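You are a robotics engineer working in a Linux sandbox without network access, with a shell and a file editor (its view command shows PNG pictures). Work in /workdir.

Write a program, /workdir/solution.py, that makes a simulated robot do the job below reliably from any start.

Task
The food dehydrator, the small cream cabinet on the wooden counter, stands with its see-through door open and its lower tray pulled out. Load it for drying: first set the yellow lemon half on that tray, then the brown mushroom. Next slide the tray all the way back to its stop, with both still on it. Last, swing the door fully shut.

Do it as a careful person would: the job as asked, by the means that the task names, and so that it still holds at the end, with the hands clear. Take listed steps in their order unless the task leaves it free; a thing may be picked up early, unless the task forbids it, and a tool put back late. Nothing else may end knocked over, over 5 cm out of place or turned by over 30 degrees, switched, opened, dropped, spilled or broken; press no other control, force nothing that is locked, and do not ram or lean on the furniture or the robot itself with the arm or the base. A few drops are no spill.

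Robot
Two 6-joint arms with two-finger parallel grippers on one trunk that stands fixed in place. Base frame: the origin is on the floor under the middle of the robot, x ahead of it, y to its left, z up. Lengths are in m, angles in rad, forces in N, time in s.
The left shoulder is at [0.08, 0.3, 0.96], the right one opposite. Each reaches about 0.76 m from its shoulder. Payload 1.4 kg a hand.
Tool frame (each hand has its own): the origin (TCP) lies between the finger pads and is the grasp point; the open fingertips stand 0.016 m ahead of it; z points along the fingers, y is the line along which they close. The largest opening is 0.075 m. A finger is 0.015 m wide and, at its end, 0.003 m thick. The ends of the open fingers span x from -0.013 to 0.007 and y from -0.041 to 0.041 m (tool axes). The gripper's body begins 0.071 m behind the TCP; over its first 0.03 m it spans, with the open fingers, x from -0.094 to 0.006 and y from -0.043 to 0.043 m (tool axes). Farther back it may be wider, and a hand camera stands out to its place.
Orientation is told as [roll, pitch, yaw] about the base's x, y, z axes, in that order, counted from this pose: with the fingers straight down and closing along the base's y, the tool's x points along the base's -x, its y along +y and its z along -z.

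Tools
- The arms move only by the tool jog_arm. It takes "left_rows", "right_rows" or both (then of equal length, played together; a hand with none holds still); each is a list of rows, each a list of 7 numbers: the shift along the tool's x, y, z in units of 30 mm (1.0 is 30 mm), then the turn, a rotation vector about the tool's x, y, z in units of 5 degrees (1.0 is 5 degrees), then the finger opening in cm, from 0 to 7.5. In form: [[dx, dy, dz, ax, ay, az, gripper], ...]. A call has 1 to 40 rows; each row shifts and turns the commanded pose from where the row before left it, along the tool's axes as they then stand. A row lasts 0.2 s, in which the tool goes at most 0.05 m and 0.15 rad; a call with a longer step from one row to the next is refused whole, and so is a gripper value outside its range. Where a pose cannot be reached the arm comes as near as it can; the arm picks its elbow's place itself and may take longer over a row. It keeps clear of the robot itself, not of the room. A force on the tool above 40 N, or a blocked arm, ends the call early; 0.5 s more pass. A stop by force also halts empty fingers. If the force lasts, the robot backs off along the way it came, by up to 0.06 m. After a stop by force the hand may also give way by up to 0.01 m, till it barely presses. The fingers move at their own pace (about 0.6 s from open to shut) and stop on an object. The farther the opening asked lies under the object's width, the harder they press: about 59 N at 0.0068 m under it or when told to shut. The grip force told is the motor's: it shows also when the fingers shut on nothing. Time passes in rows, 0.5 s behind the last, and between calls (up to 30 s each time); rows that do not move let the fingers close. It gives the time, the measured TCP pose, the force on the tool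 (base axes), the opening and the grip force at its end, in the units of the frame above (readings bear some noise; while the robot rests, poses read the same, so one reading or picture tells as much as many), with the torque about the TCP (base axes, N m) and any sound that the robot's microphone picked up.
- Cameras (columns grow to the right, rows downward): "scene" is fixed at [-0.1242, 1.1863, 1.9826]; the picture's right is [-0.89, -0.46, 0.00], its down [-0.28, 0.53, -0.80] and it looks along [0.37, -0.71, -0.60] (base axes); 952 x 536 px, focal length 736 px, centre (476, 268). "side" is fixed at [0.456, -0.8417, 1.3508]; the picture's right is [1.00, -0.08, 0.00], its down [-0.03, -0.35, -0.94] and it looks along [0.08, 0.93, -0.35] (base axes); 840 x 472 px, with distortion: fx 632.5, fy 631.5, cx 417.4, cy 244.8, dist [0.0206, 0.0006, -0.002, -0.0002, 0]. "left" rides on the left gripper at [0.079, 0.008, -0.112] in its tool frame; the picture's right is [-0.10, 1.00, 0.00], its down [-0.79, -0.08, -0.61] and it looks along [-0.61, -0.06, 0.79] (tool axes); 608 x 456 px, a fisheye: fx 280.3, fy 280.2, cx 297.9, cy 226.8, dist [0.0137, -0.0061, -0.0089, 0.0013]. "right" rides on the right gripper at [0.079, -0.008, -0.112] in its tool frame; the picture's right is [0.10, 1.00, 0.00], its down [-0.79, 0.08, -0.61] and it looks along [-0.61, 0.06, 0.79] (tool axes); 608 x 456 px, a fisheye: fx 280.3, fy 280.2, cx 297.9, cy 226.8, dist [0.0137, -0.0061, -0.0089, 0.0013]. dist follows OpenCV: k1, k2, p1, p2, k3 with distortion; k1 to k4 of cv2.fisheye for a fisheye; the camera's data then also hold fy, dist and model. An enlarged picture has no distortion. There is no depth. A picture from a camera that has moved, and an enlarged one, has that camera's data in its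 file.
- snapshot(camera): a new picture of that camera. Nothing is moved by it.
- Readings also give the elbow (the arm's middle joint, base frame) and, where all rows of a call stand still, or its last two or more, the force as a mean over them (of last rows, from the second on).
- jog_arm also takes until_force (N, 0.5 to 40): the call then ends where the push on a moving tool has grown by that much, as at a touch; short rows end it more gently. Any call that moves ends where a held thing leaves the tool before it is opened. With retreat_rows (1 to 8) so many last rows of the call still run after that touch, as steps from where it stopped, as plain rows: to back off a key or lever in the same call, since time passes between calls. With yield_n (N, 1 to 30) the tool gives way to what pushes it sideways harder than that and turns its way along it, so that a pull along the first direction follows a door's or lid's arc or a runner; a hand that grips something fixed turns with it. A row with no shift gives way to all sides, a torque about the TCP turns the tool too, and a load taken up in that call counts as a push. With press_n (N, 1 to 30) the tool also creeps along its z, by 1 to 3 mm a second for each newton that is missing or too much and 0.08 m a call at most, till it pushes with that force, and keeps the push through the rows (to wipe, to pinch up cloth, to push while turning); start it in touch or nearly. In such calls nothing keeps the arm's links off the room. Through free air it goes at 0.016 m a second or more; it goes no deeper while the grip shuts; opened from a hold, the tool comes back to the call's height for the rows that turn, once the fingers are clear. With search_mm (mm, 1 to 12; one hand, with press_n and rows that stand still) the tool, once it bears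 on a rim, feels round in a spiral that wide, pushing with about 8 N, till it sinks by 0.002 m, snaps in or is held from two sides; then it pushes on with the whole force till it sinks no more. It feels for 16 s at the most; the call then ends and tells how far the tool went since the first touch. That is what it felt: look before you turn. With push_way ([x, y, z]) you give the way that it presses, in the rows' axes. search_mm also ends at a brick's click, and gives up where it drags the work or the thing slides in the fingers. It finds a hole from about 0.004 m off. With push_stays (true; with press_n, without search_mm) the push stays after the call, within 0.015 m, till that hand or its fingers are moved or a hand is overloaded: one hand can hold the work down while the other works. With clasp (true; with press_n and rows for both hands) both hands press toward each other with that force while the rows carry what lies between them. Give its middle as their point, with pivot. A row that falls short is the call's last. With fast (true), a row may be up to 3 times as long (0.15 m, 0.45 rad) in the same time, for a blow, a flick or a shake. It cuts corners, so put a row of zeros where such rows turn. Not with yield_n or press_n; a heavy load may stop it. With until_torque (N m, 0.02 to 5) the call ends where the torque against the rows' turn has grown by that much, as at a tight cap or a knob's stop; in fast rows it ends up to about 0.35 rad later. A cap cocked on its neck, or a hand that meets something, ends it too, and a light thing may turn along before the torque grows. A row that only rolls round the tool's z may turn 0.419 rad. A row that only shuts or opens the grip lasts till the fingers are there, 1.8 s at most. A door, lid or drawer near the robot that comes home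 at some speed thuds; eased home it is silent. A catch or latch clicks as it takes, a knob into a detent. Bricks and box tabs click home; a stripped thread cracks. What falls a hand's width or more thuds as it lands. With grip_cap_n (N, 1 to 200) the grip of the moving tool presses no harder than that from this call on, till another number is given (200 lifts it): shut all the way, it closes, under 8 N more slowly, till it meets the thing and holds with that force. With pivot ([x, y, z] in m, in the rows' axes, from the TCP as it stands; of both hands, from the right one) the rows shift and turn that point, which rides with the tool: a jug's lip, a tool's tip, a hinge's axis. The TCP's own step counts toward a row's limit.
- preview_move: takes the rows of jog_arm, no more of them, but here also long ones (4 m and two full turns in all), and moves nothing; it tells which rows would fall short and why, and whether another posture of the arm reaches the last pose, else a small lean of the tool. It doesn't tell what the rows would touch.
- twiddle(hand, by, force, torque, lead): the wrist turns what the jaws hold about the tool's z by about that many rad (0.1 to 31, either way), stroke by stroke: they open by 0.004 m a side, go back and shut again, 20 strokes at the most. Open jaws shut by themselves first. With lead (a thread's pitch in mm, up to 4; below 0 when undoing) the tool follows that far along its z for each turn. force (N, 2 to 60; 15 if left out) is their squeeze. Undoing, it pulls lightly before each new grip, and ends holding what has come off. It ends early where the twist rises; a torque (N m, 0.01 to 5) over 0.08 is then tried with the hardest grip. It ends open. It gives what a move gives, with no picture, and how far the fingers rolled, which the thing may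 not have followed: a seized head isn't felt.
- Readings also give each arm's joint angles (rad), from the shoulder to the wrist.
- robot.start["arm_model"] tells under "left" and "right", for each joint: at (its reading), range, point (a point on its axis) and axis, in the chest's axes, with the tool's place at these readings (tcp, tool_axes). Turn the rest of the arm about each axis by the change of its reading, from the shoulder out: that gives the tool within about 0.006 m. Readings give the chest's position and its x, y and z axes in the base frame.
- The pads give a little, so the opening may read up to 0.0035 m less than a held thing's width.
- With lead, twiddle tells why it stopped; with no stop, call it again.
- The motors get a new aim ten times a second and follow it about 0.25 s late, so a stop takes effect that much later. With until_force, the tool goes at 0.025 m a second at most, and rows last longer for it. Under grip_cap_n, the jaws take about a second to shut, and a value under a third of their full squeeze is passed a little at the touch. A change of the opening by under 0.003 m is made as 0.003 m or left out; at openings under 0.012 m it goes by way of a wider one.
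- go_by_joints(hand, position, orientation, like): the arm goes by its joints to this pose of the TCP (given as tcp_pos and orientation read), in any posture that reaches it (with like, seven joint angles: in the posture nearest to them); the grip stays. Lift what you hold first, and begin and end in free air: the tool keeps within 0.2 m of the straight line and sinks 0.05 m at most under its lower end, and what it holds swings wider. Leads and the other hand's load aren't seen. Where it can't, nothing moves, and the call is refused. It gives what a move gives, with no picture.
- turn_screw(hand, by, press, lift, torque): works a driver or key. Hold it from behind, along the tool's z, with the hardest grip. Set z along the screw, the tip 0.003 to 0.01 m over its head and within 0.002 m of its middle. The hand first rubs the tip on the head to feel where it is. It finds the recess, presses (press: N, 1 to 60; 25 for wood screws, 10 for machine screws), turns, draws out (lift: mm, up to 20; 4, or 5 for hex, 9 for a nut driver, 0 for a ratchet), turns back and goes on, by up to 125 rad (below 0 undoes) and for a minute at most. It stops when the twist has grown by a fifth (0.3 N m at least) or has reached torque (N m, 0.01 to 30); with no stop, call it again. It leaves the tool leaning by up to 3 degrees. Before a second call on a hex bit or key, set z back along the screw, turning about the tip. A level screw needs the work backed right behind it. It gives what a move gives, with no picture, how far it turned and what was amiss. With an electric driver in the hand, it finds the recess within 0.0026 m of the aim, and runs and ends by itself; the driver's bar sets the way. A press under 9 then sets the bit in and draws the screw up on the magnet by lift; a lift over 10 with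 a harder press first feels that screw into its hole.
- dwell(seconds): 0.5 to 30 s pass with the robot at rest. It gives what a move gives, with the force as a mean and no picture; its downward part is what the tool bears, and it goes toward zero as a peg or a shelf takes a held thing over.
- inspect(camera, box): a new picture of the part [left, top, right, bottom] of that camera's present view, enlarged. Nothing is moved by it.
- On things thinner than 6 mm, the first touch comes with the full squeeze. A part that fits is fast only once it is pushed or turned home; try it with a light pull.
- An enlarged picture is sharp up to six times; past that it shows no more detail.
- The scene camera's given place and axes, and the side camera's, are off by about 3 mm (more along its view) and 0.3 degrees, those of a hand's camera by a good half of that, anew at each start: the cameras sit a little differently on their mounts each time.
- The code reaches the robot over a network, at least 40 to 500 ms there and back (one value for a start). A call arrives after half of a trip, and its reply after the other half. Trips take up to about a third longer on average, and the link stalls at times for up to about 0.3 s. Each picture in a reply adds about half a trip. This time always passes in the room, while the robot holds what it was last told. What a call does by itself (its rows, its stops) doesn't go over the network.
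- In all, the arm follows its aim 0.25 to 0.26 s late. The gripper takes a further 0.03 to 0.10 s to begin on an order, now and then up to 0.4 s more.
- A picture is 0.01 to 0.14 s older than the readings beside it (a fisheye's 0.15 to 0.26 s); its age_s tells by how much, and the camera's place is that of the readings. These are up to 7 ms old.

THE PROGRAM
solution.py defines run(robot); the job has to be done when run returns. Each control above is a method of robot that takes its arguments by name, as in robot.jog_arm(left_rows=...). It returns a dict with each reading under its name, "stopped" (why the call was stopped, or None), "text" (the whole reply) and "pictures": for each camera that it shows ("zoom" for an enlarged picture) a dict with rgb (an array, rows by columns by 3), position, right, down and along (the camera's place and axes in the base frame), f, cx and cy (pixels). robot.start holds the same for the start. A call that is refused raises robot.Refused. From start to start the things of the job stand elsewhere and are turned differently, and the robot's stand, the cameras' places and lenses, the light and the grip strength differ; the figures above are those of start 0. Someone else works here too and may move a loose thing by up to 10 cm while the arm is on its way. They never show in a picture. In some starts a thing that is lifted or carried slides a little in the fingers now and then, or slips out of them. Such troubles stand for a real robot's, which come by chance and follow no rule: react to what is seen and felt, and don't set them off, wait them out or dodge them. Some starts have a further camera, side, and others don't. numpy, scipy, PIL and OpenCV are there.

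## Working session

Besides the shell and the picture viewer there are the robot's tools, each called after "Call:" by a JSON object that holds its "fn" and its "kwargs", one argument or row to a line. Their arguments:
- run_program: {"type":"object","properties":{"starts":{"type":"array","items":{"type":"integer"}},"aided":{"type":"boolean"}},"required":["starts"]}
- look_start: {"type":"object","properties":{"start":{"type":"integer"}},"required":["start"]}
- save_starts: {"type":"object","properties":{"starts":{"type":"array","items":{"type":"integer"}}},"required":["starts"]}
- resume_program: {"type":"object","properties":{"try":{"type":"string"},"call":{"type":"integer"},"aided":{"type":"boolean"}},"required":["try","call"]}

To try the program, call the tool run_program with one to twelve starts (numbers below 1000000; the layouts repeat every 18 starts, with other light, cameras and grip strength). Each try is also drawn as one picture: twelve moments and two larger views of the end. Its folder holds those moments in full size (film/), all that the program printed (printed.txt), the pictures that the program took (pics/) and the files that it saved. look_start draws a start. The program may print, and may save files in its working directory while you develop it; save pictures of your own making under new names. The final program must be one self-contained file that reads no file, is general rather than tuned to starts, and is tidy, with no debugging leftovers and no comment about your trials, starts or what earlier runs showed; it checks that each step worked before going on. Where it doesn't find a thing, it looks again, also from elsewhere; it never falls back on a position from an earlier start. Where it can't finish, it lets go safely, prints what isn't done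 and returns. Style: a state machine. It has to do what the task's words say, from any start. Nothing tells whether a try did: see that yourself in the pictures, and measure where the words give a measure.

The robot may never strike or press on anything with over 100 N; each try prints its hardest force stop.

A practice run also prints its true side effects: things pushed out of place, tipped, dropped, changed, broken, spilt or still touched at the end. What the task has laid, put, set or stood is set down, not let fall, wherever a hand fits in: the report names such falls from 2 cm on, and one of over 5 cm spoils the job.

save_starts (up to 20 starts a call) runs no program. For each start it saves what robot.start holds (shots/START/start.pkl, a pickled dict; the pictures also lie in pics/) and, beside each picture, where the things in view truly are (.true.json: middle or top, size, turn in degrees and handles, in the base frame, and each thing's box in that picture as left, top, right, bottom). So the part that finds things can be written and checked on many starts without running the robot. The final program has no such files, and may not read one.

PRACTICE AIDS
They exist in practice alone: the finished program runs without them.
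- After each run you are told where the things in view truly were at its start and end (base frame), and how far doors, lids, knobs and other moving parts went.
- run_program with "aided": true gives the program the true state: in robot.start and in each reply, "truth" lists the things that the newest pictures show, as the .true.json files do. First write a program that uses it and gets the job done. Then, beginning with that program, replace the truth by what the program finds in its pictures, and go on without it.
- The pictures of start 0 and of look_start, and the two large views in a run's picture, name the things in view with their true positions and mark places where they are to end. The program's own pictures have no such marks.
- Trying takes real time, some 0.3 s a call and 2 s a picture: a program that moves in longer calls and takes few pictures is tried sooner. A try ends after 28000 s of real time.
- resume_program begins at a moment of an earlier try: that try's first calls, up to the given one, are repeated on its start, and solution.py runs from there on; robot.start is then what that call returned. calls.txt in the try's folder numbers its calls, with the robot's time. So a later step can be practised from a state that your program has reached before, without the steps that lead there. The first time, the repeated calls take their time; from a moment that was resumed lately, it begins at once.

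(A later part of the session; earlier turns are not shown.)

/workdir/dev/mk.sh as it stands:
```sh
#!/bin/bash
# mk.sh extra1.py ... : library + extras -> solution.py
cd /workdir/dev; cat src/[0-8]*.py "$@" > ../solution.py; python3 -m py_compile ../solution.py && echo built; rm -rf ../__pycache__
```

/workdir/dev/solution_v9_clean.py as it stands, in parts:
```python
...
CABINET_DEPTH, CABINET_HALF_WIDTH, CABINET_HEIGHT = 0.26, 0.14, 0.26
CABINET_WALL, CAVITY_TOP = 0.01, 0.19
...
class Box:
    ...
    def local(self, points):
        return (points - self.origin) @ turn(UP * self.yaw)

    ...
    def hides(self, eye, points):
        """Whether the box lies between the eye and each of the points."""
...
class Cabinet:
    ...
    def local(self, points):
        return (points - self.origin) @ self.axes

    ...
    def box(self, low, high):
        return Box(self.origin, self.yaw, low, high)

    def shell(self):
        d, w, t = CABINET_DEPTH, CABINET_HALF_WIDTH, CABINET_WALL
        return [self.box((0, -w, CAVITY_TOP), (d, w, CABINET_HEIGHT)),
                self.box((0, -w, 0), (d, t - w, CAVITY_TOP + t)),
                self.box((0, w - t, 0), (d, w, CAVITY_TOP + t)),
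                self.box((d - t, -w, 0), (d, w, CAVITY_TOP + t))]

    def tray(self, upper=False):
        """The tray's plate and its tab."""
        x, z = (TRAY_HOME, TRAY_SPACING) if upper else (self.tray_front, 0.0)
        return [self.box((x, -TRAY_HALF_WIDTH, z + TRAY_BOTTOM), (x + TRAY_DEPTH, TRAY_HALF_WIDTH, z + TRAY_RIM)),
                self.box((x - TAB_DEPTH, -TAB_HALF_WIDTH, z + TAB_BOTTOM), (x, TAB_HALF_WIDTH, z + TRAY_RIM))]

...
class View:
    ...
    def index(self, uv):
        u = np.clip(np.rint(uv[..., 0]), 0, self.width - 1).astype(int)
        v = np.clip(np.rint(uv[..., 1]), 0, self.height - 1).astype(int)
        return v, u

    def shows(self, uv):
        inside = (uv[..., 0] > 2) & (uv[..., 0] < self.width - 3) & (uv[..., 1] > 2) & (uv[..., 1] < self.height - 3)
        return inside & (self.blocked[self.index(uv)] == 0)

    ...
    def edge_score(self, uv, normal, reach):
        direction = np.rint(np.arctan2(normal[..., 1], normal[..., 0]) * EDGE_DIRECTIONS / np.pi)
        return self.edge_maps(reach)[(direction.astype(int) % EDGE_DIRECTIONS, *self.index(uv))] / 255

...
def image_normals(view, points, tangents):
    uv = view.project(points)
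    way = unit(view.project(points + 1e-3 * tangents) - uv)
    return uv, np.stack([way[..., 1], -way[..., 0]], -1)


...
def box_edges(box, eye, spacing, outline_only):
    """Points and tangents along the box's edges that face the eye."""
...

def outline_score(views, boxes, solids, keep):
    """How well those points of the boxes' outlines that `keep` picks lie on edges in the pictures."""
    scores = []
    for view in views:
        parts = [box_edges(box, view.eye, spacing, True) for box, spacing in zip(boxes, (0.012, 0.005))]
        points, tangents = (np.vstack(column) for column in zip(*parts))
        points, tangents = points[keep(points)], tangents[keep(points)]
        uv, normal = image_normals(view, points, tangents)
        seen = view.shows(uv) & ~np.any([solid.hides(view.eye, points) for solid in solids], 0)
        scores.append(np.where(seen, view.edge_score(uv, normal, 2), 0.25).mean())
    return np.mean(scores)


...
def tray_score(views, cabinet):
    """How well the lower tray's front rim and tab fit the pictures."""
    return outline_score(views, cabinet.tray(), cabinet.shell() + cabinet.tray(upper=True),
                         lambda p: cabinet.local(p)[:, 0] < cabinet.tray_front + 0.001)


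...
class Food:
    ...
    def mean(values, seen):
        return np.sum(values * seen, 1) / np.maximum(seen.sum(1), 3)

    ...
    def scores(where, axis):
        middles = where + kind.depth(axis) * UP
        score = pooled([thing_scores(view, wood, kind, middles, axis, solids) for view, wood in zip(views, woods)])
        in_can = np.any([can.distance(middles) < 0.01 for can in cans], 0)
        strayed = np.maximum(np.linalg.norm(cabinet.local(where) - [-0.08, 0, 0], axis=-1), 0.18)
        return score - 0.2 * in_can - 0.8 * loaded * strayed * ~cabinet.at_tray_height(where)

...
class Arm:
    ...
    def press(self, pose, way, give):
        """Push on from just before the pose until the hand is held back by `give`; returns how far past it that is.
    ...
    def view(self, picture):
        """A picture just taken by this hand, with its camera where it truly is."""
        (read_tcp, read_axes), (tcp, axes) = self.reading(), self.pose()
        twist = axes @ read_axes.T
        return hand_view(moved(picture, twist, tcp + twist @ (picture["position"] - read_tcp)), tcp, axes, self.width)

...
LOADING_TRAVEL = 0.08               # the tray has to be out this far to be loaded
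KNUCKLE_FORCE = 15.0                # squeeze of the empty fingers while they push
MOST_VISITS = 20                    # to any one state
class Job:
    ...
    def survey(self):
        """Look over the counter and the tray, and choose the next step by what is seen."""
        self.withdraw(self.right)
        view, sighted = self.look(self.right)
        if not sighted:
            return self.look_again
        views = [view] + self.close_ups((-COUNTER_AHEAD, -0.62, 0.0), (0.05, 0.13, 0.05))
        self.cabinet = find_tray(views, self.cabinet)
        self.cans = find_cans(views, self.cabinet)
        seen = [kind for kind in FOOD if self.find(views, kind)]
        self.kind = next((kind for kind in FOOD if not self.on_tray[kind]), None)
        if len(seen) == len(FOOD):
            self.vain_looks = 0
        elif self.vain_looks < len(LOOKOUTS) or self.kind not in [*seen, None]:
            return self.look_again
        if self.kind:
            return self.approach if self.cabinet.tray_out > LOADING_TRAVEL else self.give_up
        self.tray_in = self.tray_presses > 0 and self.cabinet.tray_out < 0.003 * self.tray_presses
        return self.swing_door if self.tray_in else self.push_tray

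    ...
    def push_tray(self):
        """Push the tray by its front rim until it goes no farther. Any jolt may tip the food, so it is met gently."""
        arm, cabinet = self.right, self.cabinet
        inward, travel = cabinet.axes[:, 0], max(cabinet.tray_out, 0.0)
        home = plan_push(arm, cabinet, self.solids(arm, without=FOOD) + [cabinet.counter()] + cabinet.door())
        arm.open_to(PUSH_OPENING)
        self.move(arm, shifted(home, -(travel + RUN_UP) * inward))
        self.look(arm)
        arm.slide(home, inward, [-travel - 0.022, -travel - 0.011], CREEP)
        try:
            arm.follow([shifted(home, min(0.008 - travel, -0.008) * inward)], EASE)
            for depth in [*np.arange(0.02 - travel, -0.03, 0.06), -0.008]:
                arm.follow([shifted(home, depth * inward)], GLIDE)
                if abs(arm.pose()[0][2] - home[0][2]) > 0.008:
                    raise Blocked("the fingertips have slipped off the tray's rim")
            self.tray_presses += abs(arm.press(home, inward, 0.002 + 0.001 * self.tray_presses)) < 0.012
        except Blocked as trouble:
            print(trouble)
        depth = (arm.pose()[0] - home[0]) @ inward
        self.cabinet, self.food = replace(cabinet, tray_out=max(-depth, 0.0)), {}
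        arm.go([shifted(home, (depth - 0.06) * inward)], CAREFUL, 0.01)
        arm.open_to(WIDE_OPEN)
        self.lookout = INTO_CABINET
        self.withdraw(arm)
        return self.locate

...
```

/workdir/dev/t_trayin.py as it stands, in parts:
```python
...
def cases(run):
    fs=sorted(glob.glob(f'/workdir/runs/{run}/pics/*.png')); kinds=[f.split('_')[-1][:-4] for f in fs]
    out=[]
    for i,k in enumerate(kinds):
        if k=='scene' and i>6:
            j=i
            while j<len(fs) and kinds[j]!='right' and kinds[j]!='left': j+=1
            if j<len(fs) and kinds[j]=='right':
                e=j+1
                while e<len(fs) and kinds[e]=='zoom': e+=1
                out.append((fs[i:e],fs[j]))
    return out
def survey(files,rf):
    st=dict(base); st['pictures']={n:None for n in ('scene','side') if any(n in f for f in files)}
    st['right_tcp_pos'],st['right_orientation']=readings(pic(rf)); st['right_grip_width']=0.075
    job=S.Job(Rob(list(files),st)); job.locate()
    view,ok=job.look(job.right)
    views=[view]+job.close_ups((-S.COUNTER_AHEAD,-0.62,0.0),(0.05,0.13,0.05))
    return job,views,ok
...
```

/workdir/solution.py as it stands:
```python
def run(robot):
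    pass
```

View /tmp/m.png

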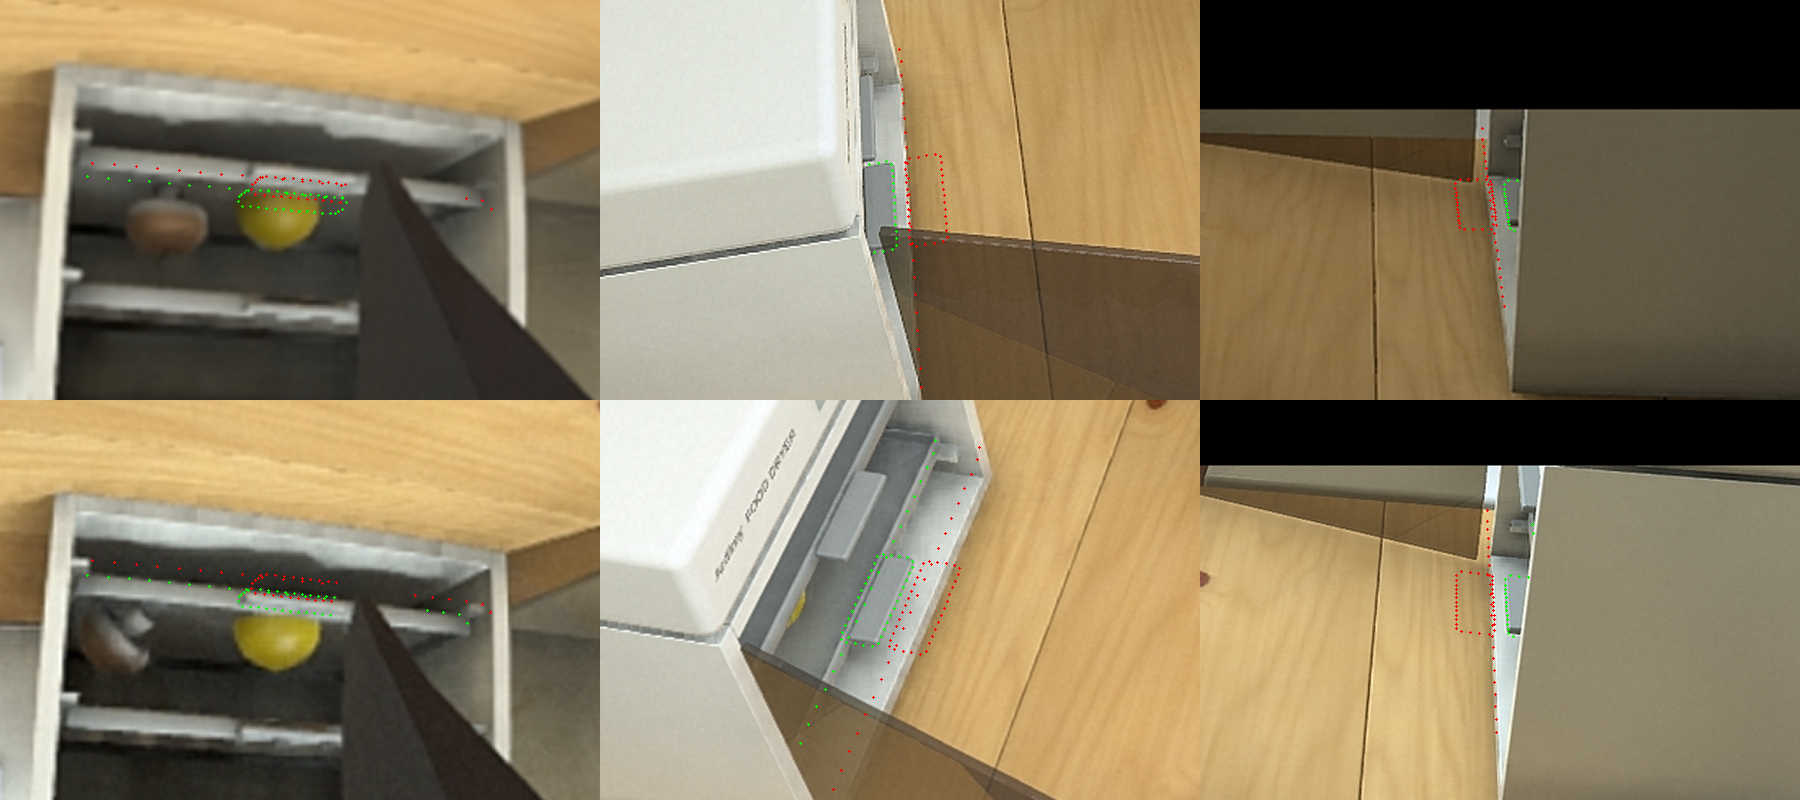

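Call:
{"fn": "resume_program", "kwargs": {
  "try": "079_start5075",
  "call": 86,
  "aided": true
}}

```text
start 5075: the program ran to its end; ended at 191 s after 0 calls; force stops 0; side effects: none; picture: runs/080_start5075/film.png
truly, at the start (base frame, m): lemon half middle [0.64, -0.279, 0.915], turned -176.0 degrees; lower dehydrator tray mesh top [0.69, -0.02, 0.943], turned -90.0 degrees; mushroom middle [0.681, -0.519, 0.922], turned -163.0 degrees; lower dehydrator tray middle [0.687, -0.02, 0.943], slid to 0.16 (shut 0.0, open 0.17); dehydrator door middle [0.576, 0.161, 1.0], turned to 108.0 degrees (shut 0.0, open 110.0); tumble dryer start button middle [0.501, 0.365, 0.76], slid to -0.0 (shut 0.0, open 0.002); tumble dryer power button middle [0.501, 0.47, 0.76], slid to -0.0 (shut 0.0, open 0.002); empty ginger ale can middle [0.6, -0.553, 0.944], turned -90.0 degrees; tumble dryer program dial middle [0.493, 0.625, 0.776], turned to 0.0 degrees (shut 0.0, open 315.0); empty lemonade can middle [0.61, -0.638, 0.944], turned -90.0 degrees; dehydrator dial middle [0.709, -0.11, 1.13], turned to 0.0 degrees (shut 0.0, open 180.0)
truly, at the end (base frame, m): lemon half middle [0.821, -0.007, 0.959], turned -151.0 degrees; lower dehydrator tray mesh top [0.85, -0.02, 0.943], turned -90.0 degrees; mushroom middle [0.8, -0.084, 0.966], turned -85.0 degrees; lower dehydrator tray middle [0.847, -0.02, 0.943], slid to 0.0 (shut 0.0, open 0.17); dehydrator door middle [0.576, 0.161, 1.0], turned to 108.0 degrees (shut 0.0, open 110.0); tumble dryer start button middle [0.501, 0.365, 0.76], slid to -0.0 (shut 0.0, open 0.002); tumble dryer power button middle [0.501, 0.47, 0.76], slid to -0.0 (shut 0.0, open 0.002); dehydrator dial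 middle [0.709, -0.11, 1.13], turned to 0.0 degrees (shut 0.0, open 180.0); tumble dryer program dial middle [0.493, 0.625, 0.776], turned to 0.0 degrees (shut 0.0, open 315.0); upper dehydrator tray middle [0.847, -0.02, 1.018], slid to 0.0 (shut 0.0, open 0.17); food dehydrator middle [0.85, -0.02, 1.03], turned -90.0 degrees
truly, parts that move: lower dehydrator tray slides from 0 (shut) to 170 (open) mm: 160 at the start, -0 to 160 on the way, 0 at the end; dehydrator door turns from 0 (shut) to 110 (open) degrees: 108 at the start, 108 to 108 on the way, 108 at the end; tumble dryer start button slides from 0 (shut) to 2 (open) mm: -0 at the start, -0 to -0 on the way, -0 at the end; tumble dryer power button slides from 0 (shut) to 2 (open) mm: -0 at the start, -0 to -0 on the way, -0 at the end; tumble dryer program dial turns from 0 (shut) to 315 (open) degrees: 0 at the start, 0 to 0 on the way, 0 at the end; dehydrator dial turns from 0 (shut) to 180 (open) degrees: 0 at the start, 0 to 0 on the way, 0 at the end; upper dehydrator tray slides from 0 (shut) to 170 (open) mm: 0 at the start, 0 to 0 on the way, 0 at the end; clothes peg jaw turns from 0 (shut) to 14 (open) degrees: -0 at the start, -0 to -0 on the way, -0 at the end
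```

```bash
cd /workdir/dev; cp solution_v9_clean.py ../solution.py; sed -n 82,112p ../solution.py; sed -n 461,490p ../solution.py; cat > t_trayin2.py <<'E'
from t_trayin import *
def score(view,c,margin):
    boxes=c.tray(); solids=c.shell()+c.tray(upper=True)
    parts=[S.box_edges(b,view.eye,sp,True) for b,sp in zip(boxes,(0.012,0.005))]
    p,t=(np.vstack(col) for col in zip(*parts)); k=c.local(p)[:,0]<c.tray_front+0.001; p,t=p[k],t[k]
    uv,n=S.image_normals(view,p,t)
    seen=view.shows(uv)&~np.any([s.hides(view.eye,p) for s in solids],0)
    if margin:
        sill=c.box((-margin,-S.CABINET_HALF_WIDTH,0),(margin,S.CABINET_HALF_WIDTH,S.CABINET_WALL))
        seen&=~sill.hides(view.eye,2*p-view.eye)
    return np.where(seen,view.edge_score(uv,n,2),0.25).mean()
T=np.arange(-0.004,S.TRAY_TRAVEL,0.002); out=[]
for run in sorted(os.listdir('/workdir/runs')):
    if run[:3] not in sys.argv[1:]: continue
    cs=cases(run)
    for files,rf in cs[-1:] if run!='079_start5075' else cs[:1]:
        try: job,views,ok=survey(files,rf)
        except Exception as e: print(run,'skip',str(e)[:30]); continue
        res=[]
        for m in (0,0.003,0.006):
            s=np.array([np.mean([score(v,S.replace(job.cabinet,tray_out=t),m) for v in views]) for t in T])
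            res.append(f'{T[np.argmax(s-0.08*(T>0.02))]*1000:3.0f} ({(s[T<0.005].max()-s[T>0.02].max())*100:3.0f})')
        print(run,len(cs),len(views),ok,*res,flush=True)
E
(python3 t_trayin2.py 070 078 > /tmp/a.txt 2>&1 &) ; python3 t_trayin2.py 074 079 > /tmp/b.txt 2>&1; sleep 15; cat /tmp/a.txt /tmp/b.txt
```

```text
@dataclass(frozen=True)
class Box:
    """A box from `low` to `high` in a frame that stands at `origin`, turned by `yaw`."""
    origin: np.ndarray
    yaw: float
    low: tuple
    high: tuple

    def local(self, points):
        return (points - self.origin) @ turn(UP * self.yaw)

    def distance(self, points):
        p = self.local(points)
        out = np.maximum(np.array(self.low) - p, p - np.array(self.high))
        return np.linalg.norm(np.maximum(out, 0), axis=-1) + np.minimum(out.max(-1), 0)

    def hides(self, eye, points):
        """Whether the box lies between the eye and each of the points."""
        start = self.local(eye)
        way = self.local(points) - start + 1e-12
        a = (np.array(self.low) + 5e-4 - start) / way
        b = (np.array(self.high) - 5e-4 - start) / way
        enter, leave = np.minimum(a, b).max(-1), np.maximum(a, b).min(-1)
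        return (enter < leave) & (enter < 1) & (leave > 0)


@dataclass(frozen=True)
class Post:
    """An upright cylinder that stands at `foot`."""
    foot: np.ndarray
    radius: float
    """The cabinet's edges that can be seen from the eye: points, tangents, and which are the tray's."""
    d, w, t = CABINET_DEPTH, CABINET_HALF_WIDTH, CABINET_WALL
    seam, rounding = CAVITY_TOP + t, 0.003
    parts = []
    p, way = box_edges(cabinet.box((0, -w, 0), (d, w, seam)), eye, spacing, False)
    parts.append((p, way, 0))
    head = cabinet.box((rounding, rounding - w, seam), (d - rounding, w - rounding, CABINET_HEIGHT - rounding))
    p, way = box_edges(head, eye, spacing, False)
    above = cabinet.local(p)[:, 2] > seam + 1e-3
    parts.append((p[above], way[above], 0))
    if cabinet.local(eye)[0] < 0:
        p, way = box_edges(cabinet.box((0, t - w, t), (1e-6, w - t, CAVITY_TOP)), eye, spacing, False)
        flat = np.abs(way @ cabinet.axes[:, 0]) < 0.5
        parts.append((p[flat], way[flat], 0))
    for upper in (False, True):
        plate, tab = cabinet.tray(upper)
        p, way = box_edges(plate, eye, spacing * 0.6, True)
        x = cabinet.local(p)[:, 0]
        keep = x < max(plate.low[0] + 1e-3, 0.0)
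        parts.append((p[keep], way[keep], not upper))
        p, way = box_edges(tab, eye, spacing * 0.4, True)
        keep = cabinet.local(p)[:, 0] < tab.high[0] - 1e-3
        parts.append((p[keep], way[keep], not upper))
    points, tangents = np.vstack([p for p, _, _ in parts]), np.vstack([way for _, way, _ in parts])
    on_tray = np.concatenate([np.full(len(p), bool(flag)) for p, _, flag in parts])
    solids = [head] + cabinet.shell()[1:] + cabinet.tray() + cabinet.tray(True)
    solids.append(cabinet.box((0, -w, CAVITY_TOP), (d, w, seam)))
    seen = ~np.any([solid.hides(eye, points) for solid in solids], 0)
    return points[seen], tangents[seen], on_tray[seen]

070_start5044 1 3 True   0 ( 11)   0 ( 15)   0 ( 15)
070_start5045 1 3 True   0 ( -2)   0 (  5)   0 (  7)
070_start5046 1 3 True   0 (  2)   0 ( 13)   0 ( 13)
070_start5047 4 3 True   0 ( 15)   0 ( 20)   0 ( 20)
070_start5048 1 3 True   0 (  4)   0 (  9)   0 (  9)
070_start5049 1 3 True   0 (  4)   0 ( 13)   0 ( 16)
070_start5050 4 3 True  -4 (  7)  -4 (  8)  -4 (  8)
070_start5051 3 3 True   8 ( -8)   8 ( -3)   8 (  0)
070_start5052 4 3 True   0 ( 10)   0 ( 14)   0 ( 14)
078_start5062 1 3 True   0 ( 14)   0 ( 20)   0 ( 23)
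078_start5063 4 3 True   0 (  2)   0 (  9)   0 ( 10)
078_start5064 1 3 True   0 (  3)   0 ( 11)   0 ( 11)
078_start5065 1 3 True   0 ( 15)   0 ( 20)   0 ( 20)
078_start5066 1 3 True   0 ( 21)   0 ( 28)   0 ( 28)
078_start5067 4 3 True  -2 (  3)  -2 ( 11)  -2 ( 12)
078_start5068 1 3 True   0 ( -7)   0 (  6)   0 ( 10)
078_start5069 1 3 True  -2 (  6)  -2 ( 10)  -2 ( 16)
078_start5070 4 3 True   0 ( 16)   0 ( 20)   0 ( 20)
074_start5053 1 3 True  -2 (  6)  -2 ( 11)  -2 ( 11)
074_start5054 1 3 True   0 ( -8)   0 ( -1)   0 ( -1)
074_start5055 1 3 True  -2 ( 11)  -2 ( 14)  -2 ( 14)
074_start5056 1 3 True   0 (  2)   0 (  6)   0 (  9)
074_start5057 1 3 True   0 ( -4)   0 (  2)   0 (  2)
074_start5058 1 3 True  -2 ( 13)  -2 ( 15)  -2 ( 15)
074_start5059 1 3 True   0 ( -3)   0 (  7)   0 ( 10)
074_start5060 4 3 True   0 (  3)   0 (  2)   0 (  8)
074_start5061 1 3 True   0 (  5)   0 (  7)   0 ( 10)
079_start5071 1 3 True   0 (  9)   0 (  9)   0 ( 12)
079_start5072 1 3 True   0 ( -2)   0 (  8)   0 (  9)
079_start5073 4 3 True   0 (  1)   0 (  9)   0 (  9)
079_start5074 1 3 True   0 ( -4)   0 (  1)   0 (  3)
079_start5075 9 3 True  28 (-14)   4 ( -6)   4 ( -6)
079_start5076 1 3 True   0 (  0)   0 (  3)   0 (  3)
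079_start5077 1 3 True   0 (  6)   0 ( 10)   0 ( 11)
079_start5078 1 3 True   0 (  5)   0 (  6)   0 ( 10)
079_start5079 1 3 True   0 (  7)   0 ( 12)   0 ( 17)
```

```bash
cd /workdir/dev; python3 - <<'E'
s=open('t_trayin2.py').read()
s=s[:s.index("T=np.arange(-0.004")]+'''T=np.arange(-0.004,S.TRAY_TRAVEL,0.002)
for run in sorted(os.listdir('/workdir/runs')):
    if run[:3] not in sys.argv[1:]: continue
    fs=sorted(glob.glob(f'/workdir/runs/{run}/pics/*.png')); fs=[f for f in fs if '/000_' not in f][:7]
    line=[]
    for files,rf in [(fs,[f for f in fs if 'right' in f][0])]+(cases(run)[:-1] if run!='079_start5075' else []):
        try: job,views,ok=survey(files,rf)
        except Exception as e: line.append('skip'); continue
        res=[]
        for m in (0,0.006):
            sv=np.array([[score(v,S.replace(job.cabinet,tray_out=t),m) for v in views] for t in T])
            res+=[f'{T[np.argmax(s)]*1000:.0f}' for s in (sv.mean(1),sv[:,:2].mean(1))]
        line.append('/'.join(res))
    print(run,*line,flush=True)
'''
open('t_trayin3.py','w').write(s)
E
(python3 t_trayin3.py 070 078 > /tmp/a.txt 2>&1 &) ; python3 t_trayin3.py 074 079 > /tmp/b.txt 2>&1; while pgrep -f t_trayin3 >/dev/null; do sleep 2; done; cat /tmp/a.txt /tmp/b.txt
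```

```text
070_start5044 160/160/160/160
070_start5045 162/162/162/162
070_start5046 160/160/160/160
070_start5047 160/160/160/160 0/0/0/0 0/-2/0/-2 0/34/0/-2
070_start5048 160/160/160/160
070_start5049 160/160/160/160
070_start5050 160/160/160/160 40/40/-2/-2 -2/40/-2/-2 40/40/-4/-4
070_start5051 162/160/162/160 26/26/8/94 28/28/8/8
070_start5052 162/160/162/160 32/54/0/0 0/0/0/0 32/54/0/0
078_start5062 160/160/160/160
078_start5063 160/160/160/160 0/48/0/0 0/0/0/0 0/0/0/0
078_start5064 160/160/160/160
078_start5065 160/160/160/160
078_start5066 160/160/160/160
078_start5067 160/160/160/160 0/34/0/-2 0/0/0/0 0/34/0/0
078_start5068 162/162/162/162
078_start5069 160/160/160/160
078_start5070 160/160/160/160 0/0/0/0 0/0/0/0 0/52/0/0
074_start5053 160/160/160/160
074_start5054 160/160/160/160
074_start5055 160/160/160/160
074_start5056 160/160/160/160
074_start5057 160/160/160/160
074_start5058 162/160/162/160
074_start5059 160/162/160/162
074_start5060 160/160/160/160 166/164/166/164 164/164/164/164 166/166/166/166
074_start5061 160/160/160/160
079_start5071 160/160/160/160
079_start5072 160/162/160/162
079_start5073 160/160/160/160 0/-2/0/-2 0/-2/0/-2 0/-2/0/-2
079_start5074 160/160/160/160
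079_start5075 162/162/162/162
079_start5076 162/160/162/160
079_start5077 162/162/162/162
079_start5078 160/160/160/160
079_start5079 160/160/160/160
```

```bash
cd /workdir/dev; python3 - <<'E'
import glob
def rep(old,new):
    hits=[f for f in glob.glob('src/*.py') if old in open(f).read()]
    assert len(hits)==1,(old,hits)
    s=open(hits[0]).read(); assert s.count(old)==1,old
    open(hits[0],'w').write(s.replace(old,new))
rep('''def outline_score(views, boxes, solids, keep):
    """How well those points of the boxes' outlines that `keep` picks lie on edges in the pictures."""
''','''def outline_score(views, boxes, solids, keep, decoys=()):
    """How well those points of the boxes' outlines that `keep` picks lie on edges in the pictures.

    Points seen in line with a decoy tell nothing, as its edges would pass for theirs.
    """
''')
rep('''        seen = view.shows(uv) & ~np.any([solid.hides(view.eye, points) for solid in solids], 0)
        scores.append(''','''        hidden = [solid.hides(view.eye, points) for solid in solids]
        in_line = [decoy.hides(view.eye, 2 * points - view.eye) for decoy in decoys]
        seen = view.shows(uv) & ~np.any(hidden + in_line, 0)
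        scores.append(''')
rep('''    return outline_score(views, cabinet.tray(), cabinet.shell() + cabinet.tray(upper=True),
                         lambda p: cabinet.local(p)[:, 0] < cabinet.tray_front + 0.001)
''','''    sill = cabinet.box((-0.006, -CABINET_HALF_WIDTH, 0), (0.006, CABINET_HALF_WIDTH, CABINET_WALL))
    return outline_score(views, cabinet.tray(), cabinet.shell() + cabinet.tray(upper=True),
                         lambda p: cabinet.local(p)[:, 0] < cabinet.tray_front + 0.001, [sill])
''')
rep('''KNUCKLE_FORCE = 15.0 ''','''TRAY_GIVES = (0.002, 0.003, 0.004)  # each press on the tray is firmer, but none so firm as to shift the cabinet
TRAY_DOUBTS = (-np.inf, 0.003, 0.006, 0.012, 0.035)     # how far out it may seem after so many presses met its stop
KNUCKLE_FORCE = 15.0 ''')
rep('''        self.tray_in = self.tray_presses > 0 and self.cabinet.tray_out < 0.003 * self.tray_presses
''','''        self.tray_in = self.cabinet.tray_out < TRAY_DOUBTS[:self.tray_presses + 1][-1]
''')
rep('''            self.tray_presses += abs(arm.press(home, inward, 0.002 + 0.001 * self.tray_presses)) < 0.012
''','''            self.tray_presses += abs(arm.press(home, inward, TRAY_GIVES[:self.tray_presses + 1][-1])) < 0.012
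''')
E
./mk.sh; diff ../solution.py solution_v9_clean.py; awk 'length>120' ../solution.py; cp ../solution.py solution_v10_clean.py; cp -r src src_v10
```

```text
built
603,607c603,604
< def outline_score(views, boxes, solids, keep, decoys=()):
<     """How well those points of the boxes' outlines that `keep` picks lie on edges in the pictures.
< 
<     Points seen in line with a decoy tell nothing, as its edges would pass for theirs.
<     """
---
> def outline_score(views, boxes, solids, keep):
>     """How well those points of the boxes' outlines that `keep` picks lie on edges in the pictures."""
614,616c611
<         hidden = [solid.hides(view.eye, points) for solid in solids]
<         in_line = [decoy.hides(view.eye, 2 * points - view.eye) for decoy in decoys]
<         seen = view.shows(uv) & ~np.any(hidden + in_line, 0)
---
>         seen = view.shows(uv) & ~np.any([solid.hides(view.eye, points) for solid in solids], 0)
630d624
<     sill = cabinet.box((-0.006, -CABINET_HALF_WIDTH, 0), (0.006, CABINET_HALF_WIDTH, CABINET_WALL))
632c626
<                          lambda p: cabinet.local(p)[:, 0] < cabinet.tray_front + 0.001, [sill])
---
>                          lambda p: cabinet.local(p)[:, 0] < cabinet.tray_front + 0.001)
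1403,1404d1396
< TRAY_GIVES = (0.002, 0.003, 0.004)  # each press on the tray is firmer, but none so firm as to shift the cabinet
< TRAY_DOUBTS = (-np.inf, 0.003, 0.006, 0.012, 0.035)     # how far out it may seem after so many presses met its stop
1571c1563
<         self.tray_in = self.cabinet.tray_out < TRAY_DOUBTS[:self.tray_presses + 1][-1]
---
>         self.tray_in = self.tray_presses > 0 and self.cabinet.tray_out < 0.003 * self.tray_presses
1671c1663
<             self.tray_presses += abs(arm.press(home, inward, TRAY_GIVES[:self.tray_presses + 1][-1])) < 0.012
---
>             self.tray_presses += abs(arm.press(home, inward, 0.002 + 0.001 * self.tray_presses)) < 0.012
```

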